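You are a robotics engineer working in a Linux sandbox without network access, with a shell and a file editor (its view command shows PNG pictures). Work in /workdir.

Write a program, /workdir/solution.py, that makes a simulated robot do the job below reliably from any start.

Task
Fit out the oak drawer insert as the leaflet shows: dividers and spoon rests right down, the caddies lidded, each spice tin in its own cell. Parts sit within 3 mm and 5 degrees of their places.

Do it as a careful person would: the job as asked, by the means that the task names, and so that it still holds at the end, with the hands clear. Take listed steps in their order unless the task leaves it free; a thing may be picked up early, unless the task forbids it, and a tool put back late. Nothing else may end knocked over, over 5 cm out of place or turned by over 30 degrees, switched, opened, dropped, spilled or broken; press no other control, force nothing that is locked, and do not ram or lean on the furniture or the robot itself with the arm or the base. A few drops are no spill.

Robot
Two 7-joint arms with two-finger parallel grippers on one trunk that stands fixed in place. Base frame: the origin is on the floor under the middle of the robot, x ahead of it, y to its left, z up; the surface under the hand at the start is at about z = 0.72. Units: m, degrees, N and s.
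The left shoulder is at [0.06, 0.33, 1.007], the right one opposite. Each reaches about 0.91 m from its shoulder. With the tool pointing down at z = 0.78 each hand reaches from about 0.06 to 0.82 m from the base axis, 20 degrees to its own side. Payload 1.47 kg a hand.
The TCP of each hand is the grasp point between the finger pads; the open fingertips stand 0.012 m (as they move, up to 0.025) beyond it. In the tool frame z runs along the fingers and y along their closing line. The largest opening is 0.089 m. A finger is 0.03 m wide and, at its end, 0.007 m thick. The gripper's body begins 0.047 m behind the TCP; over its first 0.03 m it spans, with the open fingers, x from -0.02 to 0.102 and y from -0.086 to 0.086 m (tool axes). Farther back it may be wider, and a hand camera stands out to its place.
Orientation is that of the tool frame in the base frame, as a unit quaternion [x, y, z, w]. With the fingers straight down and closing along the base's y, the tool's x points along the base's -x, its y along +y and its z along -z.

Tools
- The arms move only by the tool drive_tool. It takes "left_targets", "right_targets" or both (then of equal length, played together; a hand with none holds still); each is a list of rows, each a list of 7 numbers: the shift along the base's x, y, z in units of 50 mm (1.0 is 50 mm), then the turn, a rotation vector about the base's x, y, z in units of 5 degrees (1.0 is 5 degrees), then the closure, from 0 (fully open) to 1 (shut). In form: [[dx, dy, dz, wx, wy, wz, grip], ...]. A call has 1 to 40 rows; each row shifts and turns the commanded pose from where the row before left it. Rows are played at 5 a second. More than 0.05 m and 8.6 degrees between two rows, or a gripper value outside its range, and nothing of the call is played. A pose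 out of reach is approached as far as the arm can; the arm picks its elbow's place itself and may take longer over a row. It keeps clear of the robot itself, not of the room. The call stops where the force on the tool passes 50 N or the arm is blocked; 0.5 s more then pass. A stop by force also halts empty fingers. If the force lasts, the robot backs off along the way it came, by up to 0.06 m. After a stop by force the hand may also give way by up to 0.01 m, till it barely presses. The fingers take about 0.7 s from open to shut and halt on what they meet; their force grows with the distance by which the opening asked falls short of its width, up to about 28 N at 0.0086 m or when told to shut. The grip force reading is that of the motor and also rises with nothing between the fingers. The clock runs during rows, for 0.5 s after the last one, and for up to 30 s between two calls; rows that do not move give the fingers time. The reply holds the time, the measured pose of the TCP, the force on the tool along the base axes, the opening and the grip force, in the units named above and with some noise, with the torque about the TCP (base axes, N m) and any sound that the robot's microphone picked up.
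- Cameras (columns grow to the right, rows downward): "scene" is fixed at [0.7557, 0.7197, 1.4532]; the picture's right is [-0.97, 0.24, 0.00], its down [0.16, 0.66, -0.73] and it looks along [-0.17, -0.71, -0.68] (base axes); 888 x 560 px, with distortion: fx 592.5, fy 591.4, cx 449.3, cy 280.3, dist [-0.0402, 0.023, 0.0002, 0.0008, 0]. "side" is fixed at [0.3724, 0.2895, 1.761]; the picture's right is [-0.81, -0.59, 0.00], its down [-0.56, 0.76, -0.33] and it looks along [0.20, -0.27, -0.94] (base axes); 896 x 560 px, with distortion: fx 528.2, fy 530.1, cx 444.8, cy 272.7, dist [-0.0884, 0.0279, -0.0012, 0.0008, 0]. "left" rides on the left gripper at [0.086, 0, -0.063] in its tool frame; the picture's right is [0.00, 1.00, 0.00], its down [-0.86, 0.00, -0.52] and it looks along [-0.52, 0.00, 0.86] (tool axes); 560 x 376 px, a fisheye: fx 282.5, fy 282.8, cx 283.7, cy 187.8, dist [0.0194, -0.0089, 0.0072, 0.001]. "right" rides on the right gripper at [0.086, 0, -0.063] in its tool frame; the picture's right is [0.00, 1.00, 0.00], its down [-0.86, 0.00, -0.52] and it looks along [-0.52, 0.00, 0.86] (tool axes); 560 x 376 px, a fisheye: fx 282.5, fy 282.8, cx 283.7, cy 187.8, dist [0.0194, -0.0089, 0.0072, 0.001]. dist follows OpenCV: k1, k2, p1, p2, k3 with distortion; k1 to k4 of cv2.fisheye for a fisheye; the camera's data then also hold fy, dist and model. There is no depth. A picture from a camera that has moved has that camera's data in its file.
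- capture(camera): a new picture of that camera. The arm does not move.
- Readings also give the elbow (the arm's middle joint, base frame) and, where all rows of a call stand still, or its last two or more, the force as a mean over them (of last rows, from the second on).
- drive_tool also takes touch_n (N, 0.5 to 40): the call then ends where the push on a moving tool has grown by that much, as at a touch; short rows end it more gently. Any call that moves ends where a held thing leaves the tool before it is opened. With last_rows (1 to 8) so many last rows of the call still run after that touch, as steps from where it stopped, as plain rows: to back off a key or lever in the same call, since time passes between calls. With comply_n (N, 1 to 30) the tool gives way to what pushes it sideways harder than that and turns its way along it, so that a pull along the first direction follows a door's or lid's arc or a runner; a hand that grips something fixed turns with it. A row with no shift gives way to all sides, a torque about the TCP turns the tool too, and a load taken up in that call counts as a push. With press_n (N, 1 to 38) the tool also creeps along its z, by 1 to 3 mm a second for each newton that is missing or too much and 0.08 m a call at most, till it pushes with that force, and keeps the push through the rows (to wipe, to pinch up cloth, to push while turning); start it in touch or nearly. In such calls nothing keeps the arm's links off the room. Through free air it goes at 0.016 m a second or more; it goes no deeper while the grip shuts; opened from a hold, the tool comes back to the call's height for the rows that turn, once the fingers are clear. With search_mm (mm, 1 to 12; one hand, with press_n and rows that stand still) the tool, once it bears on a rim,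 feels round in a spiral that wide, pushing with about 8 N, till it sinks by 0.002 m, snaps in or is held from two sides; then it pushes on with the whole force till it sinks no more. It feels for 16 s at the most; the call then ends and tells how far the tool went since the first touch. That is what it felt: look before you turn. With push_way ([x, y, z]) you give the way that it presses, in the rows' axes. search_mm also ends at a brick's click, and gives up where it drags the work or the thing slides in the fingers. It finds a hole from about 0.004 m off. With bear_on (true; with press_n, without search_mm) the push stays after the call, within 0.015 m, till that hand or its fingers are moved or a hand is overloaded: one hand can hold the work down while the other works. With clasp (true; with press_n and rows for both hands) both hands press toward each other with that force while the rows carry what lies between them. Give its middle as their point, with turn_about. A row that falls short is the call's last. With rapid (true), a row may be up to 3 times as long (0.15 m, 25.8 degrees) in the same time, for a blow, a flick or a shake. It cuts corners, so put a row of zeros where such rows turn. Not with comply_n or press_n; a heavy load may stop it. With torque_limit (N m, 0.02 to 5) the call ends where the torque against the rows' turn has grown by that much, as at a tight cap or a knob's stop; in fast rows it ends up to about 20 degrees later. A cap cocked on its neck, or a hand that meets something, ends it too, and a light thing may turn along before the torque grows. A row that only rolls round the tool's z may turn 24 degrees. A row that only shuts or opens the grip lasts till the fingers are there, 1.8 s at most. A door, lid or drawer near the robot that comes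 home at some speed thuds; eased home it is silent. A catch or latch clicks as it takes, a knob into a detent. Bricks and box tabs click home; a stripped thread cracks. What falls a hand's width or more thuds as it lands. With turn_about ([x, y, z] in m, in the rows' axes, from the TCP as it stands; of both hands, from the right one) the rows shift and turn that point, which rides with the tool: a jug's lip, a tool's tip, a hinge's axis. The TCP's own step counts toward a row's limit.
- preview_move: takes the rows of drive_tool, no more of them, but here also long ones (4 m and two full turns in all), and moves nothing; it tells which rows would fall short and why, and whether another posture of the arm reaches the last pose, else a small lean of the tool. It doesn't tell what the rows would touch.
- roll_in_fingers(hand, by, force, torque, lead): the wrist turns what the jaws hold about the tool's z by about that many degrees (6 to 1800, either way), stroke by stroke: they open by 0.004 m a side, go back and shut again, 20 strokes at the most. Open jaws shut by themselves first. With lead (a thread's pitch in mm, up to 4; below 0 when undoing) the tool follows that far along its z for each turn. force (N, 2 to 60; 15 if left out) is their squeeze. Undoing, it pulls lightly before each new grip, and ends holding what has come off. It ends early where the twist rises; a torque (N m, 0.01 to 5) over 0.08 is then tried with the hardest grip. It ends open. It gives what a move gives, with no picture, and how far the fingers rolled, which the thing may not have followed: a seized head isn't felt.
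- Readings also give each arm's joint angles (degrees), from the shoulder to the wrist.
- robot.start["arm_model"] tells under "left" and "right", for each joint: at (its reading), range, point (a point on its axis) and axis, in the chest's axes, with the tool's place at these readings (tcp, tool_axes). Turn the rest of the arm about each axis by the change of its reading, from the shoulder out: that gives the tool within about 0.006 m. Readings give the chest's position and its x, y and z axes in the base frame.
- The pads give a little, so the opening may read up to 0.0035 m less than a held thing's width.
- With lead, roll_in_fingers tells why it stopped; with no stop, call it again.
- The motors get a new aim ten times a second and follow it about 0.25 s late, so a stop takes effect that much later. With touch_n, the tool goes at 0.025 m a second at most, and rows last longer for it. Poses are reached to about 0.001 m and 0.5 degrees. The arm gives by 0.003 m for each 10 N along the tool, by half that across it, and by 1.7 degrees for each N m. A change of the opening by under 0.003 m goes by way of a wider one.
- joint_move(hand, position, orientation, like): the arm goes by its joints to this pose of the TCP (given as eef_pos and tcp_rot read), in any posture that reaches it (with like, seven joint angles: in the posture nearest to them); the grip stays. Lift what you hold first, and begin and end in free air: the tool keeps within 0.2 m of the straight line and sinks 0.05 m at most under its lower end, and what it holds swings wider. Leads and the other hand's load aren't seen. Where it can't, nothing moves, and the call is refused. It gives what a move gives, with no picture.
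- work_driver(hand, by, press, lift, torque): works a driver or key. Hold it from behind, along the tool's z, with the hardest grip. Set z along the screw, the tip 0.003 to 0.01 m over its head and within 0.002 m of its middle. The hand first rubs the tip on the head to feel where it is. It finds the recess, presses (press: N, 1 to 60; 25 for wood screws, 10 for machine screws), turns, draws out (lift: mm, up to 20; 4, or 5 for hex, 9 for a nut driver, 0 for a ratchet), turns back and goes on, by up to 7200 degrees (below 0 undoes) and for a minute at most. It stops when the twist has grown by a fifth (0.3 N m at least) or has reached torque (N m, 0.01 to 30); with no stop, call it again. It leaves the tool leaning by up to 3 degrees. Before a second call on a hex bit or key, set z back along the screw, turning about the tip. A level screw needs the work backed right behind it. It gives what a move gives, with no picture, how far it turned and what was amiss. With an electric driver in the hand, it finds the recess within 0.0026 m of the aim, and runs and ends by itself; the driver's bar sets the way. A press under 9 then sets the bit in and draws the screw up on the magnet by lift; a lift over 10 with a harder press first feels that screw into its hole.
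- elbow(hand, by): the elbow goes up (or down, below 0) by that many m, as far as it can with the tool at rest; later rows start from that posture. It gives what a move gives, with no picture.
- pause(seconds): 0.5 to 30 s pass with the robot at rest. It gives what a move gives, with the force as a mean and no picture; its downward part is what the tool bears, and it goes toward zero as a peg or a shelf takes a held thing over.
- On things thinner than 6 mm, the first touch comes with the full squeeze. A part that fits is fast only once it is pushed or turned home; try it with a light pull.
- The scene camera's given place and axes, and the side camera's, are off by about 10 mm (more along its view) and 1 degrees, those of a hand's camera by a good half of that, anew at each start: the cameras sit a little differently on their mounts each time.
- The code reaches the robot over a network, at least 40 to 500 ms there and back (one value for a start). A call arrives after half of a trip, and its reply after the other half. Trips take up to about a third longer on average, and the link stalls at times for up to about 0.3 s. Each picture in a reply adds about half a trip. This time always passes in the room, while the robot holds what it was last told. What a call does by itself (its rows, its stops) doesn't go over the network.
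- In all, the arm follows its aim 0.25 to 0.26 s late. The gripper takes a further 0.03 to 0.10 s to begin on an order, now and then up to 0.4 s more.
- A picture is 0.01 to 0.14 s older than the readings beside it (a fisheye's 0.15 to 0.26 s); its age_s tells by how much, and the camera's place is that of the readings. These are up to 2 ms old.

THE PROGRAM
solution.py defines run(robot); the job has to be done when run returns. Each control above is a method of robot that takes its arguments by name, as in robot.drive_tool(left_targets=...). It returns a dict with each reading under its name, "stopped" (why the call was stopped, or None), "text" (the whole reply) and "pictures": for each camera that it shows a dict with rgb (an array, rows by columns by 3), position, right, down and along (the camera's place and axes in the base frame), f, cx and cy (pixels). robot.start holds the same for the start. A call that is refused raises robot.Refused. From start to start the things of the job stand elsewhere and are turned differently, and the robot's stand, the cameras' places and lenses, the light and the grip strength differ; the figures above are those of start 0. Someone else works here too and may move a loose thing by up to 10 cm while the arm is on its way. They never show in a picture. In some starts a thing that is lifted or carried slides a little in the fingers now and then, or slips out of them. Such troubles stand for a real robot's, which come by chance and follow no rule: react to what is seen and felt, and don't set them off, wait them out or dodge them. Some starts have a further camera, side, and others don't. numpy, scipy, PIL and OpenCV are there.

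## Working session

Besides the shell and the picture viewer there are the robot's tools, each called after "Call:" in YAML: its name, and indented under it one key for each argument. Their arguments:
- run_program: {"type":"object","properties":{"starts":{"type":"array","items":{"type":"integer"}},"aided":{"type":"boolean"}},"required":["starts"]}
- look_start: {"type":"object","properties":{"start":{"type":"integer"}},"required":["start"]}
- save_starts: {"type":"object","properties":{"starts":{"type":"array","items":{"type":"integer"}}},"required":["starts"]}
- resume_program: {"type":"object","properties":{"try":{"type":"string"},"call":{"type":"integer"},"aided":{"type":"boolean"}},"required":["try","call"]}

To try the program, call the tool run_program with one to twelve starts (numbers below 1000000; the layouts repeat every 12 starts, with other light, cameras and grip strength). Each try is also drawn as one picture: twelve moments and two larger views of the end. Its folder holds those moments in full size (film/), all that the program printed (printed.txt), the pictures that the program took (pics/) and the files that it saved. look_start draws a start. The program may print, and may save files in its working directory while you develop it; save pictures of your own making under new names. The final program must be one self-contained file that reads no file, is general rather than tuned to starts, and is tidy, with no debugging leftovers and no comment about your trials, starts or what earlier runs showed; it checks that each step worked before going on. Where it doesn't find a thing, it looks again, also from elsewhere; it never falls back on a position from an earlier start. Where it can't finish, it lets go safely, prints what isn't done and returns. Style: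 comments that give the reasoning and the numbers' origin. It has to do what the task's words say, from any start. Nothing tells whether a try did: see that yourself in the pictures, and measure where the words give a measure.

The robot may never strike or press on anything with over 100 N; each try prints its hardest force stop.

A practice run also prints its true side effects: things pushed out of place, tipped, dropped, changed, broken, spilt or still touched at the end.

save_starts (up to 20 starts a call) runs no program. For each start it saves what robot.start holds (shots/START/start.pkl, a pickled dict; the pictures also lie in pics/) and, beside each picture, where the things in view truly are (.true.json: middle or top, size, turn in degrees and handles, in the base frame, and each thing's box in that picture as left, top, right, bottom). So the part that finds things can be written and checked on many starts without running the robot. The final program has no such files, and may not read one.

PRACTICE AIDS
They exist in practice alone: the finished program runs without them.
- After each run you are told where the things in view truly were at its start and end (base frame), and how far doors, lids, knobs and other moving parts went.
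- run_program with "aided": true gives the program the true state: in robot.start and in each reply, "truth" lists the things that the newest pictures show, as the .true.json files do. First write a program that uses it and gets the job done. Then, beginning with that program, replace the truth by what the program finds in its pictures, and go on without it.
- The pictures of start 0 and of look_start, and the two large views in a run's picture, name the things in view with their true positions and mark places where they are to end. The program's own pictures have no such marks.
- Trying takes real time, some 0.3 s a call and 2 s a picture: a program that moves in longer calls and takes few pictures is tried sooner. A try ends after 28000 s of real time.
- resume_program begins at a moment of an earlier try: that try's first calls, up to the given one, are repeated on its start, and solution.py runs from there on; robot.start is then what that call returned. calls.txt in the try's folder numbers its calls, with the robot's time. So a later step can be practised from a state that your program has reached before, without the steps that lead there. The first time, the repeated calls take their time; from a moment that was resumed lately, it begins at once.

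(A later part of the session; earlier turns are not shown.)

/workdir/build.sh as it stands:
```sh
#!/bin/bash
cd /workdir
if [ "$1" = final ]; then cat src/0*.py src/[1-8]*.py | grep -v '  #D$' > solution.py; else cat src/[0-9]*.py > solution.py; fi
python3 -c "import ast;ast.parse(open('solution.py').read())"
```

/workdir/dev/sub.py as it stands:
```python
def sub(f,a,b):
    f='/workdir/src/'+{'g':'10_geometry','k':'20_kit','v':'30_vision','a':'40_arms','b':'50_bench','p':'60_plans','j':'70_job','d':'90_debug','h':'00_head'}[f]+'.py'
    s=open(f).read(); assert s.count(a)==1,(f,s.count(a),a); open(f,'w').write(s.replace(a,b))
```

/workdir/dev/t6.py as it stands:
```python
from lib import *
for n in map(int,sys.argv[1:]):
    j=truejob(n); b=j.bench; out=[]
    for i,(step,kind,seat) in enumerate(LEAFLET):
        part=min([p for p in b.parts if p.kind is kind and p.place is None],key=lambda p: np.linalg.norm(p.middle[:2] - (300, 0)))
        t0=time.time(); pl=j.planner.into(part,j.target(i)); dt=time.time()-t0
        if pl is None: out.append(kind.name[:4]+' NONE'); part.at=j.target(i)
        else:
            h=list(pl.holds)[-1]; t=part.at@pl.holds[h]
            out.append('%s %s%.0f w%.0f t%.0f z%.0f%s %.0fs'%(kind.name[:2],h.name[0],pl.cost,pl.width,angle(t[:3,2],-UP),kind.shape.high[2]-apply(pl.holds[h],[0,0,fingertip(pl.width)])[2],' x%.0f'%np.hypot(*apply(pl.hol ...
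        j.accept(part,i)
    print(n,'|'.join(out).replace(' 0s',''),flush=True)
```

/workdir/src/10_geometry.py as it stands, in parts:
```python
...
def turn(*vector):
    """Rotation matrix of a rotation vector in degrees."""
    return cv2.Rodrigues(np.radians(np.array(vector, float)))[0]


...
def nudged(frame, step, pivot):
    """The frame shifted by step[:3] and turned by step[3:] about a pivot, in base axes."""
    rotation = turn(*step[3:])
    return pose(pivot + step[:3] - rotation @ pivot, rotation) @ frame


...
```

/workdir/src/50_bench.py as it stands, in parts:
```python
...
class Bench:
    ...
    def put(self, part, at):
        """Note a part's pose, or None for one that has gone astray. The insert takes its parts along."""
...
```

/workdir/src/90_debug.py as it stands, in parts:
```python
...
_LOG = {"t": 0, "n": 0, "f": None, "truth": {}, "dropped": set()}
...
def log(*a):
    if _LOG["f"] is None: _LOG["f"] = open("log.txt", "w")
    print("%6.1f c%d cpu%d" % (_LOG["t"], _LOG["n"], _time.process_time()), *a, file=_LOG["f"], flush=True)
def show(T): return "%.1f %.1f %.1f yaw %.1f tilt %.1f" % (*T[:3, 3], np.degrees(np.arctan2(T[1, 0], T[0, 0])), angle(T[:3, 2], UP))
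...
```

```bash
cd /workdir/dev; (timeout 500 python3 t6.py 0 1 2 3 4 5 | tail -8 | cut -c1-220) & (timeout 500 python3 t6.py 6 7 8 9 10 11 | tail -8 | cut -c1-220); wait
```

```text
6 lo r16 w8 t15 z19|lo r31 w8 t20 z19|cr l7 w8 t15 z22 4s|cr l6 w8 t0 z22 1s|sp l7 w20 t0 z30 3s|sp l6 w20 t0 z24 2s|sp l6 w20 t0 z30 1s|ca r11 w58 t8 z8 1s|ca r11 w58 t0 z10 1s|li r11 w16 t15 z7 1s|li r11 w16 t15 z7|pe 
7 lo r15 w8 t15 z19|lo r31 w8 t20 z19|cr l6 w8 t8 z22 1s|cr l6 w8 t0 z22 1s|sp l6 w20 t0 z30 1s|sp l7 w20 t0 z30 1s|sp l8 w20 t15 z30|ca r10 w58 t0 z10 1s|ca r11 w58 t0 z10 1s|li r11 w16 t15 z7|li r11 w16 t8 z10|pe r9 w5
8 lo r18 w8 t10 z19|lo r31 w8 t20 z19|cr l7 w8 t15 z22 1s|cr l6 w8 t0 z22 1s|sp l7 w20 t8 z30 1s|sp l6 w20 t0 z30 2s|sp l6 w20 t0 z30 1s|ca r13 w58 t0 z10 1s|ca r11 w58 t0 z10 1s|li r11 w16 t15 z7|li r11 w16 t8 z10|pe r9
9 lo r15 w8 t15 z19|lo r31 w8 t20 z19|cr l6 w8 t8 z22 1s|cr l6 w8 t0 z22 1s|sp l7 w20 t0 z30 1s|sp l6 w20 t0 z30 2s|sp l6 w20 t8 z30 1s|ca r10 w58 t0 z10 1s|ca r12 w58 t0 z10 1s|li r11 w16 t15 z7|li r11 w16 t15 z7|pe r9 
10 lo r15 w8 t15 z19|lo r31 w8 t20 z19|cr l6 w8 t8 z22 1s|cr l6 w8 t0 z22 1s|sp l7 w20 t0 z30 1s|sp l6 w20 t0 z30 1s|sp l9 w20 t22 z23 1s|ca r11 w58 t0 z10 1s|ca r11 w58 t0 z10 1s|li r11 w16 t15 z7|li r11 w16 t15 z7|pe r
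11 lo r15 w8 t15 z19|lo r31 w8 t20 z19|cr l7 w8 t8 z22 1s|cr l6 w8 t0 z22 1s|sp l6 w20 t0 z30 1s|sp l6 w20 t0 z30 1s|sp l7 w20 t8 z30 1s|ca r10 w58 t0 z10 1s|ca r12 w58 t8 z8 1s|li r11 w16 t15 z7|li r11 w16 t8 z10|pe r9 
0 lo r18 w8 t15 z19|lo r31 w8 t20 z19|cr l6 w8 t0 z22 4s|cr l6 w8 t0 z22 1s|sp l7 w20 t0 z30 3s|sp l6 w20 t0 z30 2s|sp l8 w20 t22 z13 1s|ca r11 w58 t0 z10 2s|ca r11 w58 t0 z10 1s|li r11 w16 t15 z7 1s|li r11 w16 t8 z10|pe
1 lo r15 w8 t15 z19|lo r31 w8 t20 z19|cr l6 w8 t0 z22 1s|cr l6 w8 t0 z22 1s|sp l6 w20 t0 z30 1s|sp l7 w20 t0 z30 2s|sp l7 w20 t0 z30 1s|ca r10 w58 t0 z10 1s|ca r11 w58 t0 z10 1s|li r11 w16 t15 z7|li r11 w16 t8 z10|pe r9 
2 lo r15 w8 t15 z19|lo r31 w8 t20 z19|cr l6 w8 t0 z22 1s|cr l6 w8 t0 z22 1s|sp l6 w20 t0 z30 2s|sp l6 w20 t0 z24 2s|sp l6 w20 t0 z30 2s|ca r12 w58 t8 z8 1s|ca r11 w58 t0 z10 1s|li r11 w16 t15 z7|li r11 w16 t8 z10 1s|pe r
3 lo r15 w8 t15 z19|lo r31 w8 t20 z19|cr l7 w8 t15 z22 1s|cr l6 w8 t0 z22 1s|sp l7 w20 t0 z30 1s|sp l6 w20 t0 z30 1s|sp l7 w20 t8 z30 1s|ca r10 w58 t0 z10 1s|ca r12 w58 t0 z10 1s|li r11 w16 t15 z7|li r11 w16 t8 z10|pe r9
4 lo r15 w8 t15 z19|lo r31 w8 t20 z19|cr l6 w8 t0 z22 1s|cr l6 w8 t0 z22 1s|sp l6 w20 t0 z30 1s|sp l7 w20 t0 z30 2s|sp l6 w20 t0 z30 1s|ca r10 w58 t0 z10 1s|ca r12 w58 t0 z10 1s|li r11 w16 t15 z7|li r11 w16 t15 z7|pe r9 
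5 lo r15 w8 t15 z19|lo r31 w8 t20 z19|cr l6 w8 t0 z22 1s|cr l6 w8 t0 z22 1s|sp l6 w20 t0 z30 1s|sp l6 w20 t0 z30 1s|sp l7 w20 t15 z30 1s|ca r10 w58 t0 z10 1s|ca r11 w58 t0 z10 1s|li r11 w16 t15 z7|li r11 w16 t8 z10|pe r9
```

```bash
cd /workdir/dev; python3 - <<'E'
from sub import sub
sub('d','''        log("DROPS", _LOG["drops"])
''','''        _LOG["nudge"] = int(rng.integers(1, 15)) if rng.uniform() < NUDGE else None
        log("DROPS", _LOG["drops"], _LOG["nudge"])
    if n == _LOG["nudge"]:
        _LOG["nudge"] = None; b = job.bench
        b.put(b.insert, nudged(b.insert.at, np.r_[turn(0, 0, rng.uniform(0, 360))[:, 0] * rng.uniform(8, 90), 0, 0, rng.uniform(-12, 12)], b.insert.at[:3, 3]))
        log("NUDGE", show(b.insert.at))
''')
sub('d','''DROPS = [((2,3),.4),((4,5,6),.9),((7,8),.8),((9,10),.5),((11,12),.9),((13,14),.9)]''','''DROPS = [((2,3),.3),((4,5,6),.7),((7,),.7),((8,),.7),((9,10),.5),((11,12),.8),((13,14),.8)]
NUDGE = 0.5''')
E
cd ..; ./build.sh
```

```text
(no output)
```

Call:
run_program:
  starts: [67,68,69,70,71,72,73,74,75,76,77,78]
  aided: true

```text
start 67: the program ran to its end; ended at 1762 s after 950 calls; force stops 0; side effects: none; picture: runs/019_start67/film.png
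truly, at the start (base frame, m): oak drawer insert middle [0.581, 0.005, 0.748], turned -98.0 degrees; long divider middle [0.75, -0.01, 0.747], turned -90.0 degrees; cross divider middle [0.615, 0.29, 0.747], turned 0.0 degrees; long divider middle [0.792, -0.01, 0.747], turned -90.0 degrees; cross divider middle [0.615, 0.246, 0.747], turned 0.0 degrees; spoon rest middle [0.434, 0.364, 0.745], turned -28.0 degrees; spoon rest middle [0.558, 0.356, 0.745], turned 37.0 degrees; spoon rest middle [0.806, 0.361, 0.745], turned 1.0 degrees; pepper tin middle [0.426, -0.352, 0.751], turned -67.0 degrees; paprika tin middle [0.619, -0.284, 0.751], turned -89.0 degrees; thyme tin middle [0.509, -0.395, 0.751], turned -98.0 degrees; curry tin middle [0.478, -0.26, 0.751], turned -100.0 degrees; walnut caddy middle [0.696, -0.282, 0.749], turned -95.0 degrees; caddy lid middle [0.777, -0.256, 0.733], turned -96.0 degrees; walnut caddy middle [0.674, -0.416, 0.749], turned -92.0 degrees; caddy lid middle [0.758, -0.412, 0.733], turned -82.0 degrees
truly, at the end (base frame, m): oak drawer insert middle [0.581, 0.005, 0.748], turned -98.0 degrees; long divider middle [0.547, 0.01, 0.754], turned -98.0 degrees; cross divider middle [0.574, -0.049, 0.754], turned -8.0 degrees; long divider middle [0.615, 0.0, 0.754], turned -98.0 degrees; cross divider middle [0.564, -0.118, 0.754], turned -8.0 degrees; spoon rest middle [0.662, 0.088, 0.751], turned -8.0 degrees; spoon rest middle [0.595, 0.098, 0.751], turned -8.0 degrees; spoon rest middle [0.526, 0.108, 0.751], turned -8.0 degrees; pepper tin middle [0.569, -0.085, 0.763], turned -75.0 degrees; paprika tin middle [0.56, -0.152, 0.763], turned -93.0 degrees; thyme tin middle [0.5, -0.074, 0.763], turned -93.0 degrees; curry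 tin middle [0.49, -0.142, 0.763], turned -144.0 degrees; walnut caddy middle [0.638, -0.094, 0.761], turned -98.0 degrees; caddy lid middle [0.629, -0.161, 0.797], turned 172.0 degrees; walnut caddy middle [0.628, -0.161, 0.761], turned -98.0 degrees; caddy lid middle [0.638, -0.094, 0.797], turned -98.0 degrees
Mishap: dropped on purpose
Mishap: dropped on purpose
Mishap: dropped on purpose
Mishap: dropped on purpose
Mishap: dropped on purpose
All parts are in their places.

start 68: the program ran to its end; ended at 1609 s after 816 calls; force stops 0; side effects: none; picture: runs/019_start68/film.png
truly, at the start (base frame, m): oak drawer insert middle [0.6, -0.01, 0.748], turned -95.0 degrees; long divider middle [0.75, -0.01, 0.747], turned -90.0 degrees; cross divider middle [0.615, 0.29, 0.747], turned 0.0 degrees; long divider middle [0.792, -0.01, 0.747], turned -90.0 degrees; cross divider middle [0.615, 0.246, 0.747], turned 0.0 degrees; spoon rest middle [0.546, 0.353, 0.745], turned 28.0 degrees; spoon rest middle [0.628, 0.368, 0.745], turned -1.0 degrees; spoon rest middle [0.625, 0.426, 0.745], turned -32.0 degrees; pepper tin middle [0.424, -0.337, 0.751], turned -71.0 degrees; paprika tin middle [0.606, -0.265, 0.751], turned -84.0 degrees; thyme tin middle [0.516, -0.371, 0.751], turned -64.0 degrees; curry tin middle [0.513, -0.285, 0.751], turned -87.0 degrees; walnut caddy middle [0.685, -0.265, 0.749], turned -87.0 degrees; caddy lid middle [0.783, -0.275, 0.733], turned -83.0 degrees; walnut caddy middle [0.61, -0.405, 0.749], turned -62.0 degrees; caddy lid middle [0.762, -0.414, 0.733], turned -91.0 degrees
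truly, at the end (base frame, m): oak drawer insert middle [0.6, -0.01, 0.748], turned -95.0 degrees; long divider middle [0.565, -0.007, 0.754], turned -95.0 degrees; cross divider middle [0.595, -0.064, 0.754], turned -5.0 degrees; long divider middle [0.634, -0.013, 0.754], turned -95.0 degrees; cross divider middle [0.589, -0.133, 0.754], turned -5.0 degrees; spoon rest middle [0.677, 0.078, 0.751], turned -5.0 degrees; spoon rest middle [0.608, 0.084, 0.751], turned -5.0 degrees; spoon rest middle [0.54, 0.091, 0.751], turned -5.0 degrees; pepper tin middle [0.592, -0.098, 0.763], turned -64.0 degrees; paprika tin middle [0.586, -0.167, 0.763], turned -78.0 degrees; thyme tin middle [0.523, -0.092, 0.763], turned 122.0 degrees; curry tin middle [0.517, -0.161, 0.763], turned -87.0 degrees; walnut caddy middle [0.662, -0.104, 0.761], turned -95.0 degrees; caddy lid middle [0.662, -0.104, 0.797], turned -95.0 degrees; walnut caddy middle [0.655, -0.173, 0.761], turned -5.0 degrees; caddy lid middle [0.655, -0.172, 0.797], turned -95.0 degrees
Mishap: the insert isn't where it was
Mishap: dropped on purpose
Mishap: dropped on purpose
Mishap: dropped on purpose
All parts are in their places.

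start 69: the program ran to its end; ended at 1928 s after 704 calls; force stops 0; side effects: none; picture: runs/019_start69/film.png
truly, at the start (base frame, m): oak drawer insert middle [0.549, -0.022, 0.748], turned -94.0 degrees; long divider middle [0.75, -0.01, 0.747], turned -90.0 degrees; cross divider middle [0.615, 0.29, 0.747], turned 0.0 degrees; long divider middle [0.792, -0.01, 0.747], turned -90.0 degrees; cross divider middle [0.615, 0.246, 0.747], turned 0.0 degrees; spoon rest middle [0.424, 0.354, 0.745], turned 37.0 degrees; spoon rest middle [0.573, 0.392, 0.745], turned 9.0 degrees; spoon rest middle [0.726, 0.394, 0.745], turned -18.0 degrees; pepper tin middle [0.508, -0.41, 0.751], turned -79.0 degrees; paprika tin middle [0.596, -0.281, 0.751], turned -99.0 degrees; thyme tin middle [0.606, -0.406, 0.751], turned -89.0 degrees; curry tin middle [0.425, -0.282, 0.751], turned -111.0 degrees; walnut caddy middle [0.705, -0.288, 0.749], turned -82.0 degrees; caddy lid middle [0.791, -0.286, 0.733], turned -95.0 degrees; walnut caddy middle [0.687, -0.397, 0.749], turned -79.0 degrees; caddy lid middle [0.781, -0.37, 0.733], turned -87.0 degrees
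truly, at the end (base frame, m): oak drawer insert middle [0.549, -0.022, 0.748], turned -94.0 degrees; long divider middle [0.514, -0.02, 0.754], turned -93.0 degrees; cross divider middle [0.546, -0.076, 0.754], turned -4.0 degrees; long divider middle [0.583, -0.024, 0.754], turned -94.0 degrees; cross divider middle [0.542, -0.146, 0.754], turned -4.0 degrees; spoon rest middle [0.624, 0.068, 0.751], turned -4.0 degrees; spoon rest middle [0.559, 0.153, 0.757], turned -2.0 degrees; spoon rest middle [0.726, 0.394, 0.745], turned -18.0 degrees; pepper tin middle [0.508, -0.41, 0.751], turned -79.0 degrees; paprika tin middle [0.596, -0.281, 0.751], turned -99.0 degrees; thyme tin middle [0.606, -0.406, 0.751], turned -89.0 degrees; curry tin middle [0.425, -0.282, 0.751], turned -111.0 degrees; walnut caddy middle [0.705, -0.288, 0.749], turned -82.0 degrees; caddy lid middle [0.791, -0.286, 0.733], turned -95.0 degrees; walnut caddy middle [0.687, -0.397, 0.749], turned -79.0 degrees; caddy lid middle [0.781, -0.37, 0.733], turned -87.0 degrees
Mishap: dropped on purpose
Mishap: no grip suits the spoon rest
Mishap: no grip suits the spoon rest
Mishap: no grip suits the spoon rest
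Mishap: no grip suits the spoon rest
Mishap: no grip suits the spoon rest
Mishap: no grip suits the spoon rest
Mishap: no grip suits the spoon rest
Mishap: no grip suits the spoon rest
Mishap: no grip suits the spoon rest
Mishap: no grip suits the spoon rest
Mishap: no grip suits the spoon rest
Mishap: no grip suits the spoon rest
Mishap: no grip suits the spoon rest
Mishap: no grip suits the spoon rest
Mishap: no grip suits the spoon rest
Mishap: no grip suits the spoon rest
Mishap: no grip suits the spoon rest
Mishap: no grip suits the spoon rest
Mishap: no grip suits the spoon rest
Mishap: no grip suits the spoon rest
Mishap: no grip suits the spoon rest
Mishap: no grip suits the spoon rest
Mishap: no grip suits the spoon rest
Not done: spoon rest, spoon rest, spoon rest, caddy, caddy, lid, lid, pepper tin, paprika tin, thyme tin, curry tin

start 70: the program ran to its end; ended at 1698 s after 933 calls; force stops 0; side effects: none; picture: runs/019_start70/film.png
truly, at the start (base frame, m): oak drawer insert middle [0.546, -0.017, 0.748], turned -94.0 degrees; long divider middle [0.75, -0.01, 0.747], turned -90.0 degrees; cross divider middle [0.615, 0.29, 0.747], turned 0.0 degrees; long divider middle [0.792, -0.01, 0.747], turned -90.0 degrees; cross divider middle [0.615, 0.246, 0.747], turned 0.0 degrees; spoon rest middle [0.451, 0.379, 0.745], turned -38.0 degrees; spoon rest middle [0.575, 0.404, 0.745], turned -2.0 degrees; spoon rest middle [0.791, 0.232, 0.745], turned 36.0 degrees; pepper tin middle [0.492, -0.374, 0.751], turned -93.0 degrees; paprika tin middle [0.616, -0.284, 0.751], turned -88.0 degrees; thyme tin middle [0.602, -0.379, 0.751], turned -120.0 degrees; curry tin middle [0.446, -0.271, 0.751], turned -88.0 degrees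; walnut caddy middle [0.702, -0.292, 0.749], turned -94.0 degrees; caddy lid middle [0.781, -0.287, 0.733], turned -88.0 degrees; walnut caddy middle [0.695, -0.373, 0.749], turned -90.0 degrees; caddy lid middle [0.781, -0.393, 0.733], turned -105.0 degrees
truly, at the end (base frame, m): oak drawer insert middle [0.546, -0.017, 0.748], turned -94.0 degrees; long divider middle [0.512, -0.014, 0.754], turned -94.0 degrees; cross divider middle [0.542, -0.071, 0.754], turned -4.0 degrees; long divider middle [0.581, -0.019, 0.754], turned -94.0 degrees; cross divider middle [0.538, -0.14, 0.754], turned -4.0 degrees; spoon rest middle [0.623, 0.073, 0.751], turned -4.0 degrees; spoon rest middle [0.552, 0.077, 0.751], turned -4.0 degrees; spoon rest middle [0.485, 0.082, 0.751], turned -4.0 degrees; pepper tin middle [0.54, -0.106, 0.763], turned 68.0 degrees; paprika tin middle [0.536, -0.175, 0.763], turned -94.0 degrees; thyme tin middle [0.472, -0.101, 0.763], turned -122.0 degrees; curry tin middle [0.468, -0.17, 0.763], turned 166.0 degrees; walnut caddy middle [0.609, -0.111, 0.761], turned -94.0 degrees; caddy lid middle [0.61, -0.111, 0.797], turned -94.0 degrees; walnut caddy middle [0.604, -0.179, 0.761], turned -94.0 degrees; caddy lid middle [0.605, -0.178, 0.797], turned -94.0 degrees
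Mishap: the insert isn't where it was
Mishap: dropped on purpose
Mishap: dropped on purpose
Mishap: dropped on purpose
Mishap: dropped on purpose
Mishap: dropped on purpose
All parts are in their places.

start 71: the program ran to its end; ended at 1525 s after 853 calls; force stops 0; side effects: none; picture: runs/019_start71/film.png
truly, at the start (base frame, m): oak drawer insert middle [0.571, -0.001, 0.748], turned -81.0 degrees; long divider middle [0.75, -0.01, 0.747], turned -90.0 degrees; cross divider middle [0.615, 0.29, 0.747], turned 0.0 degrees; long divider middle [0.792, -0.01, 0.747], turned -90.0 degrees; cross divider middle [0.615, 0.246, 0.747], turned 0.0 degrees; spoon rest middle [0.454, 0.272, 0.745], turned 33.0 degrees; spoon rest middle [0.625, 0.372, 0.745], turned 17.0 degrees; spoon rest middle [0.757, 0.39, 0.745], turned -22.0 degrees; pepper tin middle [0.402, -0.307, 0.751], turned -93.0 degrees; paprika tin middle [0.611, -0.292, 0.751], turned -102.0 degrees; thyme tin middle [0.524, -0.373, 0.751], turned -117.0 degrees; curry tin middle [0.5, -0.28, 0.751], turned -77.0 degrees; walnut caddy middle [0.696, -0.294, 0.749], turned -90.0 degrees; caddy lid middle [0.787, -0.28, 0.733], turned -87.0 degrees; walnut caddy middle [0.635, -0.401, 0.749], turned -88.0 degrees; caddy lid middle [0.75, -0.399, 0.733], turned -91.0 degrees
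truly, at the end (base frame, m): oak drawer insert middle [0.571, -0.001, 0.748], turned -81.0 degrees; long divider middle [0.538, -0.007, 0.754], turned -81.0 degrees; cross divider middle [0.58, -0.055, 0.754], turned 9.0 degrees; long divider middle [0.605, 0.005, 0.754], turned -81.0 degrees; cross divider middle [0.591, -0.123, 0.754], turned 9.0 degrees; spoon rest middle [0.624, 0.103, 0.751], turned 9.0 degrees; spoon rest middle [0.556, 0.092, 0.751], turned 9.0 degrees; spoon rest middle [0.489, 0.081, 0.751], turned 9.0 degrees; pepper tin middle [0.585, -0.088, 0.763], turned 165.0 degrees; paprika tin middle [0.596, -0.157, 0.763], turned -108.0 degrees; thyme tin middle [0.519, -0.1, 0.763], turned -118.0 degrees; curry tin middle [0.528, -0.168, 0.763], turned -70.0 degrees; walnut caddy middle [0.655, -0.077, 0.761], turned -80.0 degrees; caddy lid middle [0.655, -0.077, 0.797], turned -81.0 degrees; walnut caddy middle [0.665, -0.146, 0.761], turned -81.0 degrees; caddy lid middle [0.665, -0.146, 0.797], turned -81.0 degrees
Mishap: dropped on purpose
Mishap: dropped on purpose
Mishap: dropped on purpose
Mishap: the curry tin has left the fingers
All parts are in their places.

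start 72: the program ran to its end; ended at 1878 s after 1065 calls; force stops 0; side effects: none; picture: runs/019_start72/film.png
truly, at the start (base frame, m): oak drawer insert middle [0.571, -0.001, 0.748], turned -104.0 degrees; long divider middle [0.75, -0.01, 0.747], turned -90.0 degrees; cross divider middle [0.615, 0.29, 0.747], turned 0.0 degrees; long divider middle [0.792, -0.01, 0.747], turned -90.0 degrees; cross divider middle [0.615, 0.246, 0.747], turned 0.0 degrees; spoon rest middle [0.5, 0.394, 0.745], turned 17.0 degrees; spoon rest middle [0.578, 0.396, 0.745], turned -3.0 degrees; spoon rest middle [0.81, 0.336, 0.745], turned 7.0 degrees; pepper tin middle [0.427, -0.318, 0.751], turned -61.0 degrees; paprika tin middle [0.607, -0.272, 0.751], turned -94.0 degrees; thyme tin middle [0.54, -0.347, 0.751], turned -89.0 degrees; curry tin middle [0.52, -0.273, 0.751], turned -92.0 degrees; walnut caddy middle [0.694, -0.278, 0.749], turned -85.0 degrees; caddy lid middle [0.773, -0.291, 0.733], turned -92.0 degrees; walnut caddy middle [0.633, -0.378, 0.749], turned -102.0 degrees; caddy lid middle [0.738, -0.397, 0.733], turned -102.0 degrees
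truly, at the end (base frame, m): oak drawer insert middle [0.571, -0.001, 0.748], turned -104.0 degrees; long divider middle [0.538, 0.007, 0.754], turned -104.0 degrees; cross divider middle [0.558, -0.055, 0.754], turned -14.0 degrees; long divider middle [0.605, -0.01, 0.754], turned -104.0 degrees; cross divider middle [0.541, -0.122, 0.754], turned -14.0 degrees; spoon rest middle [0.661, 0.073, 0.751], turned -14.0 degrees; spoon rest middle [0.594, 0.09, 0.751], turned -14.0 degrees; spoon rest middle [0.528, 0.107, 0.751], turned -14.0 degrees; pepper tin middle [0.55, -0.088, 0.763], turned -64.0 degrees; paprika tin middle [0.533, -0.156, 0.763], turned -78.0 degrees; thyme tin middle [0.483, -0.073, 0.763], turned 68.0 degrees; curry tin middle [0.467, -0.139, 0.763], turned -89.0 degrees; walnut caddy middle [0.618, -0.105, 0.761], turned -105.0 degrees; caddy lid middle [0.618, -0.105, 0.797], turned -15.0 degrees; walnut caddy middle [0.601, -0.171, 0.761], turned -104.0 degrees; caddy lid middle [0.601, -0.172, 0.797], turned -104.0 degrees
Mishap: dropped on purpose
Mishap: the caddy isn't where it was
Mishap: the caddy isn't where it was
Mishap: dropped on purpose
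Mishap: the lid doesn't go down
Mishap: dropped on purpose
Mishap: dropped on purpose
Mishap: dropped on purpose
All parts are in their places.

start 73: the program ran to its end; ended at 1346 s after 879 calls; force stops 0; side effects: none; picture: runs/019_start73/film.png
truly, at the start (base frame, m): oak drawer insert middle [0.565, 0.016, 0.748], turned -97.0 degrees; long divider middle [0.75, -0.01, 0.747], turned -90.0 degrees; cross divider middle [0.615, 0.29, 0.747], turned 0.0 degrees; long divider middle [0.792, -0.01, 0.747], turned -90.0 degrees; cross divider middle [0.615, 0.246, 0.747], turned 0.0 degrees; spoon rest middle [0.54, 0.407, 0.745], turned 39.0 degrees; spoon rest middle [0.501, 0.335, 0.745], turned -16.0 degrees; spoon rest middle [0.677, 0.386, 0.745], turned 36.0 degrees; pepper tin middle [0.432, -0.271, 0.751], turned -56.0 degrees; paprika tin middle [0.609, -0.254, 0.751], turned -102.0 degrees; thyme tin middle [0.469, -0.382, 0.751], turned -92.0 degrees; curry tin middle [0.518, -0.293, 0.751], turned -95.0 degrees; walnut caddy middle [0.688, -0.25, 0.749], turned -88.0 degrees; caddy lid middle [0.794, -0.286, 0.733], turned -93.0 degrees; walnut caddy middle [0.697, -0.35, 0.749], turned -101.0 degrees; caddy lid middle [0.728, -0.439, 0.733], turned -101.0 degrees
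truly, at the end (base frame, m): oak drawer insert middle [0.565, 0.016, 0.748], turned -97.0 degrees; long divider middle [0.531, 0.02, 0.754], turned -97.0 degrees; cross divider middle [0.559, -0.038, 0.754], turned -6.0 degrees; long divider middle [0.6, 0.012, 0.754], turned -97.0 degrees; cross divider middle [0.551, -0.106, 0.754], turned -7.0 degrees; spoon rest middle [0.576, 0.111, 0.751], turned -7.0 degrees; spoon rest middle [0.644, 0.102, 0.751], turned -7.0 degrees; spoon rest middle [0.509, 0.118, 0.751], turned -6.0 degrees; pepper tin middle [0.555, -0.072, 0.763], turned -52.0 degrees; paprika tin middle [0.548, -0.14, 0.763], turned -62.0 degrees; thyme tin middle [0.486, -0.064, 0.763], turned -88.0 degrees; curry tin middle [0.479, -0.132, 0.763], turned -88.0 degrees; walnut caddy middle [0.623, -0.08, 0.761], turned -96.0 degrees; caddy lid middle [0.623, -0.079, 0.797], turned -96.0 degrees; walnut caddy middle [0.616, -0.147, 0.761], turned -7.0 degrees; caddy lid middle [0.616, -0.147, 0.797], turned -96.0 degrees
Mishap: dropped on purpose
Mishap: dropped on purpose
Mishap: the fingers met something by the paprika tin
Mishap: dropped on purpose
All parts are in their places.

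start 74: the program ran to its end; ended at 1507 s after 931 calls; force stops 0; side effects: none; picture: runs/019_start74/film.png
truly, at the start (base frame, m): oak drawer insert middle [0.551, 0.01, 0.748], turned -100.0 degrees; long divider middle [0.75, -0.01, 0.747], turned -90.0 degrees; cross divider middle [0.615, 0.29, 0.747], turned 0.0 degrees; long divider middle [0.792, -0.01, 0.747], turned -90.0 degrees; cross divider middle [0.615, 0.246, 0.747], turned 0.0 degrees; spoon rest middle [0.457, 0.275, 0.745], turned -10.0 degrees; spoon rest middle [0.527, 0.333, 0.745], turned 19.0 degrees; spoon rest middle [0.609, 0.372, 0.745], turned -23.0 degrees; pepper tin middle [0.418, -0.333, 0.751], turned -53.0 degrees; paprika tin middle [0.613, -0.262, 0.751], turned -96.0 degrees; thyme tin middle [0.579, -0.389, 0.751], turned -116.0 degrees; curry tin middle [0.534, -0.269, 0.751], turned -97.0 degrees; walnut caddy middle [0.689, -0.278, 0.749], turned -91.0 degrees; caddy lid middle [0.781, -0.264, 0.733], turned -95.0 degrees; walnut caddy middle [0.674, -0.359, 0.749], turned -106.0 degrees; caddy lid middle [0.686, -0.457, 0.733], turned -122.0 degrees
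truly, at the end (base frame, m): oak drawer insert middle [0.551, 0.01, 0.748], turned -100.0 degrees; long divider middle [0.517, 0.015, 0.754], turned -100.0 degrees; cross divider middle [0.542, -0.044, 0.754], turned -10.0 degrees; long divider middle [0.585, 0.004, 0.754], turned -100.0 degrees; cross divider middle [0.53, -0.113, 0.754], turned -10.0 degrees; spoon rest middle [0.635, 0.092, 0.751], turned -10.0 degrees; spoon rest middle [0.567, 0.102, 0.751], turned -10.0 degrees; spoon rest middle [0.5, 0.115, 0.751], turned -10.0 degrees; pepper tin middle [0.536, -0.079, 0.763], turned 32.0 degrees; paprika tin middle [0.525, -0.147, 0.763], turned -103.0 degrees; thyme tin middle [0.468, -0.068, 0.763], turned -98.0 degrees; curry tin middle [0.457, -0.135, 0.763], turned -98.0 degrees; walnut caddy middle [0.605, -0.092, 0.761], turned -99.0 degrees; caddy lid middle [0.605, -0.092, 0.797], turned -99.0 degrees; walnut caddy middle [0.592, -0.159, 0.761], turned -99.0 degrees; caddy lid middle [0.593, -0.159, 0.797], turned -99.0 degrees
Mishap: dropped on purpose
Mishap: dropped on purpose
Mishap: dropped on purpose
Mishap: dropped on purpose
All parts are in their places.

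start 75: the program ran to its end; ended at 1612 s after 931 calls; force stops 0; side effects: none; picture: runs/019_start75/film.png
truly, at the start (base frame, m): oak drawer insert middle [0.577, -0.003, 0.748], turned -85.0 degrees; long divider middle [0.75, -0.01, 0.747], turned -90.0 degrees; cross divider middle [0.615, 0.29, 0.747], turned 0.0 degrees; long divider middle [0.792, -0.01, 0.747], turned -90.0 degrees; cross divider middle [0.615, 0.246, 0.747], turned 0.0 degrees; spoon rest middle [0.506, 0.365, 0.745], turned -27.0 degrees; spoon rest middle [0.605, 0.367, 0.745], turned -24.0 degrees; spoon rest middle [0.768, 0.377, 0.745], turned -11.0 degrees; pepper tin middle [0.429, -0.313, 0.751], turned -128.0 degrees; paprika tin middle [0.608, -0.29, 0.751], turned -107.0 degrees; thyme tin middle [0.547, -0.387, 0.751], turned -54.0 degrees; curry tin middle [0.523, -0.275, 0.751], turned -90.0 degrees; walnut caddy middle [0.693, -0.291, 0.749], turned -91.0 degrees; caddy lid middle [0.776, -0.257, 0.733], turned -103.0 degrees; walnut caddy middle [0.648, -0.377, 0.749], turned -74.0 degrees; caddy lid middle [0.743, -0.401, 0.733], turned -74.0 degrees
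truly, at the end (base frame, m): oak drawer insert middle [0.577, -0.003, 0.748], turned -85.0 degrees; long divider middle [0.543, -0.006, 0.754], turned -85.0 degrees; cross divider middle [0.581, -0.058, 0.754], turned 5.0 degrees; long divider middle [0.611, 0.0, 0.754], turned -85.0 degrees; cross divider middle [0.587, -0.127, 0.754], turned 5.0 degrees; spoon rest middle [0.639, 0.096, 0.751], turned 5.0 degrees; spoon rest middle [0.57, 0.09, 0.751], turned 5.0 degrees; spoon rest middle [0.501, 0.085, 0.751], turned 5.0 degrees; pepper tin middle [0.583, -0.093, 0.763], turned -140.0 degrees; paprika tin middle [0.591, -0.161, 0.763], turned -129.0 degrees; thyme tin middle [0.515, -0.096, 0.763], turned -52.0 degrees; curry tin middle [0.521, -0.167, 0.763], turned -83.0 degrees; walnut caddy middle [0.654, -0.086, 0.761], turned -85.0 degrees; caddy lid middle [0.655, -0.086, 0.797], turned -85.0 degrees; walnut caddy middle [0.658, -0.156, 0.761], turned -85.0 degrees; caddy lid middle [0.658, -0.156, 0.797], turned -85.0 degrees
Mishap: dropped on purpose
Mishap: dropped on purpose
Mishap: dropped on purpose
Mishap: dropped on purpose
All parts are in their places.

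start 76: the program ran to its end; ended at 1912 s after 1104 calls; force stops 0; side effects: none; picture: runs/019_start76/film.png
truly, at the start (base frame, m): oak drawer insert middle [0.555, -0.005, 0.748], turned -104.0 degrees; long divider middle [0.75, -0.01, 0.747], turned -90.0 degrees; cross divider middle [0.615, 0.29, 0.747], turned 0.0 degrees; long divider middle [0.792, -0.01, 0.747], turned -90.0 degrees; cross divider middle [0.615, 0.246, 0.747], turned 0.0 degrees; spoon rest middle [0.5, 0.367, 0.745], turned -26.0 degrees; spoon rest middle [0.598, 0.361, 0.745], turned 18.0 degrees; spoon rest middle [0.72, 0.334, 0.745], turned -29.0 degrees; pepper tin middle [0.403, -0.326, 0.751], turned -91.0 degrees; paprika tin middle [0.594, -0.292, 0.751], turned -94.0 degrees; thyme tin middle [0.508, -0.387, 0.751], turned -83.0 degrees; curry tin middle [0.51, -0.294, 0.751], turned -83.0 degrees; walnut caddy middle [0.674, -0.293, 0.749], turned -93.0 degrees; caddy lid middle [0.773, -0.258, 0.733], turned -94.0 degrees; walnut caddy middle [0.63, -0.4, 0.749], turned -86.0 degrees; caddy lid middle [0.777, -0.36, 0.733], turned -121.0 degrees
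truly, at the end (base frame, m): oak drawer insert middle [0.555, -0.005, 0.748], turned -104.0 degrees; long divider middle [0.522, 0.003, 0.754], turned -104.0 degrees; cross divider middle [0.541, -0.058, 0.754], turned -14.0 degrees; long divider middle [0.588, -0.013, 0.754], turned -104.0 degrees; cross divider middle [0.524, -0.125, 0.754], turned -14.0 degrees; spoon rest middle [0.644, 0.069, 0.751], turned -14.0 degrees; spoon rest middle [0.578, 0.086, 0.751], turned -14.0 degrees; spoon rest middle [0.511, 0.103, 0.751], turned -14.0 degrees; pepper tin middle [0.533, -0.091, 0.763], turned -88.0 degrees; paprika tin middle [0.516, -0.158, 0.763], turned 57.0 degrees; thyme tin middle [0.466, -0.075, 0.763], turned -86.0 degrees; curry tin middle [0.45, -0.141, 0.763], turned -86.0 degrees; walnut caddy middle [0.599, -0.108, 0.761], turned -104.0 degrees; caddy lid middle [0.6, -0.108, 0.797], turned -104.0 degrees; walnut caddy middle [0.584, -0.176, 0.761], turned 76.0 degrees; caddy lid middle [0.584, -0.176, 0.797], turned -104.0 degrees
Mishap: dropped on purpose
Mishap: dropped on purpose
Mishap: dropped on purpose
Mishap: dropped on purpose
Mishap: the caddy has left the fingers
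Mishap: dropped on purpose
Mishap: the paprika tin has left the fingers
Mishap: dropped on purpose
Mishap: dropped on purpose
All parts are in their places.

start 77: the program ran to its end; ended at 1890 s after 1528 calls; force stops 0; side effects: none; picture: runs/019_start77/film.png
truly, at the start (base frame, m): oak drawer insert middle [0.548, 0.003, 0.748], turned -97.0 degrees; long divider middle [0.75, -0.01, 0.747], turned -90.0 degrees; cross divider middle [0.615, 0.29, 0.747], turned 0.0 degrees; long divider middle [0.792, -0.01, 0.747], turned -90.0 degrees; cross divider middle [0.615, 0.246, 0.747], turned 0.0 degrees; spoon rest middle [0.506, 0.391, 0.745], turned -11.0 degrees; spoon rest middle [0.634, 0.396, 0.745], turned -12.0 degrees; spoon rest middle [0.771, 0.315, 0.745], turned 21.0 degrees; pepper tin middle [0.387, -0.356, 0.751], turned -83.0 degrees; paprika tin middle [0.603, -0.264, 0.751], turned -81.0 degrees; thyme tin middle [0.542, -0.398, 0.751], turned -61.0 degrees; curry tin middle [0.476, -0.269, 0.751], turned -93.0 degrees; walnut caddy middle [0.692, -0.282, 0.749], turned -109.0 degrees; caddy lid middle [0.776, -0.268, 0.733], turned -85.0 degrees; walnut caddy middle [0.668, -0.411, 0.749], turned -61.0 degrees; caddy lid middle [0.761, -0.392, 0.733], turned -81.0 degrees
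truly, at the end (base frame, m): oak drawer insert middle [0.548, 0.003, 0.748], turned -97.0 degrees; long divider middle [0.514, 0.007, 0.754], turned -97.0 degrees; cross divider middle [0.371, 0.302, 0.742], turned 2.0 degrees; long divider middle [0.582, -0.002, 0.754], turned -97.0 degrees; cross divider middle [0.532, -0.12, 0.754], turned -7.0 degrees; spoon rest middle [0.506, 0.391, 0.745], turned -11.0 degrees; spoon rest middle [0.634, 0.396, 0.745], turned -12.0 degrees; spoon rest middle [0.771, 0.315, 0.745], turned 21.0 degrees; pepper tin middle [0.387, -0.356, 0.751], turned -83.0 degrees; paprika tin middle [0.603, -0.264, 0.751], turned -81.0 degrees; thyme tin middle [0.542, -0.398, 0.751], turned -61.0 degrees; curry tin middle [0.476, -0.269, 0.751], turned -93.0 degrees; walnut caddy middle [0.692, -0.282, 0.749], turned -109.0 degrees; caddy lid middle [0.776, -0.268, 0.733], turned -85.0 degrees; walnut caddy middle [0.668, -0.411, 0.749], turned -61.0 degrees; caddy lid middle [0.761, -0.392, 0.733], turned -81.0 degrees
Mishap: the cross divider doesn't go down
Mishap: the cross divider doesn't go down
Mishap: the cross divider doesn't go down
Mishap: the cross divider doesn't go down
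Mishap: the cross divider doesn't go down
Mishap: the cross divider doesn't go down
Mishap: the cross divider doesn't go down
Mishap: the cross divider doesn't go down
Mishap: the cross divider has left the fingers
Mishap: the cross divider doesn't go down
Mishap: the cross divider doesn't go down
Mishap: the cross divider doesn't go down
Not done: cross divider, cross divider, spoon rest, spoon rest, spoon rest, caddy, caddy, lid, lid, pepper tin, paprika tin, thyme tin, curry tin

start 78: the program ran to its end; ended at 2936 s after 1600 calls; force stops 0; side effects: none; picture: runs/019_start78/film.png
truly, at the start (base frame, m): oak drawer insert middle [0.591, 0.012, 0.748], turned -83.0 degrees; long divider middle [0.75, -0.01, 0.747], turned -90.0 degrees; cross divider middle [0.615, 0.29, 0.747], turned 0.0 degrees; long divider middle [0.792, -0.01, 0.747], turned -90.0 degrees; cross divider middle [0.615, 0.246, 0.747], turned 0.0 degrees; spoon rest middle [0.483, 0.337, 0.745], turned -31.0 degrees; spoon rest middle [0.56, 0.33, 0.745], turned 3.0 degrees; spoon rest middle [0.693, 0.416, 0.745], turned 14.0 degrees; pepper tin middle [0.432, -0.251, 0.751], turned -83.0 degrees; paprika tin middle [0.596, -0.277, 0.751], turned -90.0 degrees; thyme tin middle [0.594, -0.376, 0.751], turned -123.0 degrees; curry tin middle [0.522, -0.279, 0.751], turned -85.0 degrees; walnut caddy middle [0.696, -0.263, 0.749], turned -93.0 degrees; caddy lid middle [0.79, -0.261, 0.733], turned -82.0 degrees; walnut caddy middle [0.688, -0.357, 0.749], turned -92.0 degrees; caddy lid middle [0.777, -0.389, 0.733], turned -92.0 degrees
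truly, at the end (base frame, m): oak drawer insert middle [0.591, 0.012, 0.748], turned -83.0 degrees; long divider middle [0.557, 0.008, 0.754], turned -83.0 degrees; cross divider middle [0.598, -0.042, 0.754], turned 7.0 degrees; long divider middle [0.625, 0.017, 0.754], turned -83.0 degrees; cross divider middle [0.606, -0.11, 0.754], turned 7.0 degrees; spoon rest middle [0.58, 0.107, 0.751], turned -173.0 degrees; spoon rest middle [0.512, 0.097, 0.751], turned 7.0 degrees; spoon rest middle [0.649, 0.115, 0.751], turned 7.0 degrees; pepper tin middle [0.603, -0.076, 0.763], turned -95.0 degrees; paprika tin middle [0.611, -0.144, 0.763], turned -103.0 degrees; thyme tin middle [0.533, -0.083, 0.763], turned -125.0 degrees; curry tin middle [0.542, -0.153, 0.763], turned -73.0 degrees; walnut caddy middle [0.672, -0.066, 0.761], turned -83.0 degrees; caddy lid middle [0.671, -0.066, 0.797], turned -83.0 degrees; walnut caddy middle [0.68, -0.135, 0.761], turned -82.0 degrees; caddy lid middle [0.679, -0.136, 0.797], turned -82.0 degrees
Mishap: the spoon rest doesn't go down
Mishap: the spoon rest doesn't go down
Mishap: the spoon rest doesn't go down
Mishap: the spoon rest doesn't go down
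Mishap: the spoon rest doesn't go down
Mishap: the spoon rest doesn't go down
Mishap: the spoon rest doesn't go down
Mishap: the spoon rest doesn't go down
Mishap: the spoon rest doesn't go down
Mishap: the spoon rest doesn't go down
Mishap: the spoon rest isn't where it was
Mishap: dropped on purpose
Mishap: dropped on purpose
Mishap: dropped on purpose
Mishap: dropped on purpose
All parts are in their places.
```

```bash
cd /workdir; ./keeppics 019; grep -H 'NUDGE\|DROPS' runs/019*/log.txt | cut -c10-120; ./lg 019 77 'insert' 150 | head -60
```

```text
start67/log.txt: 180.1 c113 cpu84 DROPS {3, 7, 10, 11, 14} None
start68/log.txt: 193.5 c112 cpu97 DROPS {8, 4, 13} 6
start68/log.txt: 540.6 c289 cpu110 NUDGE 604.8 54.3 720.3 yaw -98.6 tilt 0.0
start69/log.txt: 192.3 c114 cpu94 DROPS {8, 5, 14, 7} None
start70/log.txt: 181.5 c115 cpu100 DROPS {3, 4, 8, 11, 14} 1
start70/log.txt: 181.5 c115 cpu100 NUDGE 501.5 -9.7 720.3 yaw -87.5 tilt 0.0
start71/log.txt: 192.2 c115 cpu91 DROPS {11, 14, 7} None
start72/log.txt: 170.9 c114 cpu102 DROPS {7, 8, 10, 12, 13} 9
start72/log.txt:1121.7 c650 cpu160 NUDGE 593.5 -6.4 719.8 yaw -106.6 tilt 0.0
start73/log.txt: 166.9 c116 cpu91 DROPS {8, 12, 7} None
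start74/log.txt: 161.4 c114 cpu102 DROPS {8, 11, 13, 7} None
start75/log.txt: 169.2 c114 cpu90 DROPS {8, 12, 6, 14} None
start76/log.txt: 170.2 c113 cpu90 DROPS {2, 4, 7, 8, 9, 12, 14} None
start77/log.txt: 166.2 c116 cpu98 DROPS {8, 12, 13, 7} 2
start77/log.txt: 334.0 c225 cpu106 NUDGE 554.5 21.8 719.5 yaw -97.4 tilt 0.0
start78/log.txt: 192.6 c112 cpu97 DROPS {5, 7, 8, 12, 14} None
c101 insert 547.9 2.6 719.8 yaw -97.4 tilt 0 [[0.69 -1.03 -11.16 0.2 -0.18 0.25] [1 3.47 2.22 0.29 0.15 -0.57]]
c101 find caddy 0.74 668.1 -412.1 719.7 yaw 29 tilt 0
c101 find caddy 0.73 691.9 -283 719.8 yaw 70.9 tilt 0
c101 find pepper tin 0.75 386.7 -356.4 719.1 yaw 1.1 tilt 0
c101 find paprika tin 0.71 602.6 -264.7 720 yaw 6.7 tilt 0
c101 find thyme tin 0.65 541.9 -398.9 719.2 yaw 2.6 tilt 0
c101 find curry tin 0.66 475.3 -269.3 720 yaw 10.3 tilt 0
c101 find long divider 0.59 792 -10.1 724.4 yaw -90 tilt 0
c101 find long divider 0.63 749.9 -10.1 724.7 yaw -90 tilt 0
c101 find lid 0.62 775.7 -268.8 719.9 yaw 4.7 tilt 0
c101 find lid 0.59 761.1 -392.9 720.3 yaw 9.3 tilt 0
c101 find cross divider 0.64 614.7 290.1 724.6 yaw 0 tilt 0
c101 find cross divider 0.59 614.7 246.1 724.9 yaw 0.1 tilt 0
c101 find spoon rest 0.78 770.9 314.8 719.4 yaw 21 tilt 0
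c101 find spoon rest 0.75 633.8 396 719.4 yaw 168.2 tilt 0
c101 find spoon rest 0.68 505.2 391 718.8 yaw 169.2 tilt 0
c101 ==== step 0 long divider
c101 accept long divider [236.93 7.35] [-13.2 236.5 -7.1]
c101 plan long divider 14.7 8 {'left': ([-90. -15. 0.] [-162. 0. 49.]) 'right': ([90. 15. -0.] [162. 0. 49.])}
c108 confirm long divider 0.76 [-0.2 0.05 0.07 0 0 -0.04]
c116 DROPS {8 12 13 7} 2
c121 confirm insert 0.87 [-0.2 0.19 0.04 0 0 -0.01]
c123 lowered True 4.95 [0.4 0.02 3.33 0.44 -0.31 -0.07] [[-1.6 0.8 0.8] [-0.5 -0.1 -0.8]]
c124 lowered True 4.64 [0.54 0.28 2.28 0.69 -0.17 0.03] [[-1.1 0.5 0.1] [ 1.9 -0.5 -0.4]]
c131 measure long divider 0.78 [0.4 0.32 0 -0 0 -0.14]
c131 accept long divider [0.51 0.14] [-0.4 0.4 0. ]
c131 ==== step 1 long divider
c131 accept long divider [210.32 7.34] [-18.6 209.4 -7.4]
c131 plan long divider 30.8 8 {'left': ([-90. -20. 0.] [-164. 0. 49.]) 'right': ([90. 20. -0.] [164. 0. 49.])}
c140 confirm long divider 0.67 [0.13 0.72 0.03 0 -0 0.01]
c151 confirm insert 0.83 [0.03 -0.26 0.03 0 -0 -0]
c154 lowered True 19.77 [-0.17 0.45 19.17 -0.18 -0.02 0.03] [[ 0.3 -0.9 -1.3] [ 0.6 1.2 -0.9]]
c155 lowered True -0.03 [-0.02 0.65 -0.58 -0.18 -0.14 0.01] [[-0.8 -0.8 -0.3] [0.7 1.5 0.1]]
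c162 measure long divider 0.73 [-0.59 -0.91 -0 0 -0 -0.07]
c162 accept long divider [1.08 0.07] [ 1. -0.5 0. ]
c162 ==== inspect 2
c185 confirm insert 0.83 [0.14 0.13 -0.23 -0 0 0.02]
c185 measure long divider 0.78 [-0.06 0.6 0.12 -0.08 0.18 0.01]
c185 accept long divider [0.64 0.21] [ 0.4 -0.6 0.1]
c185 measure long divider 0.81 [-0.38 0.29 0.16 -0.07 0.34 0.06]
c185 accept long divider [0.68 0.36] [-0.6 -0.1 0.2]
c185 ==== step 2 cross divider
c185 accept cross divider [375.65 7.42] [ 35.1 373.9 -6.7]
c185 plan cross divider 6.1 8 {'left': ([0. 0. 0.] [ 0. -0. 47.])}
c189 confirm cross divider 0.87 [0.02 0.02 0.07 -0 0 -0.06]
c197 confirm insert 0.71 [-0.31 0.16 -0.06 -0 -0 0.03]
c201 hand fit 0.72 0.3 [-0.2 -0. 0. 0. -0.1 0. ]
c207 lowered True 0.78 [0.14 -0.18 0.49 -0.47 -0.08 -0.01] [[ 0.2 -1.1 0.5]]
c212 measure cross divider 0.82 [0.24 -0.5 0 0 -0 -0.04]
c212 accept cross divider [0.55 0.04] [ 0.3 -0.5 0. ]
c212 ==== step 3 cross divider
c212 accept cross divider [349.84 7.34] [ 30. 348.5 -6.9]
c212 plan cross divider 6.1 8 {'left': ([ 0. 0. -0.] [ 0. -0. 47.])}
c219 confirm cross divider 0.85 [-0.35 0.06 0.08 -0 0 -0.01]
c225 NUDGE 554.5 21.8 719.5 yaw -97.4 tilt 0
c228 confirm insert 0.4 [-5.05 -4.24 0.07 -0 0 0.1]
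c232 hand fit 0.7 0.7 [ 0. -0. 0.1 0. 0.3 0. ]
c240 lowered True 44.32 [1.1 -0.2 44.28 0.24 -0.02 -0.01] [[-0.1 0.5 0.1]]
c241 lowered True 44.02 [0.2 0 43.98 0.24 -0.02 -0.01] [[ 0.5 -0.1 1.1]]
c244 confirm insert 0.49 [-0.7 -5.37 -0.04 -0 -0 -0.01]
```

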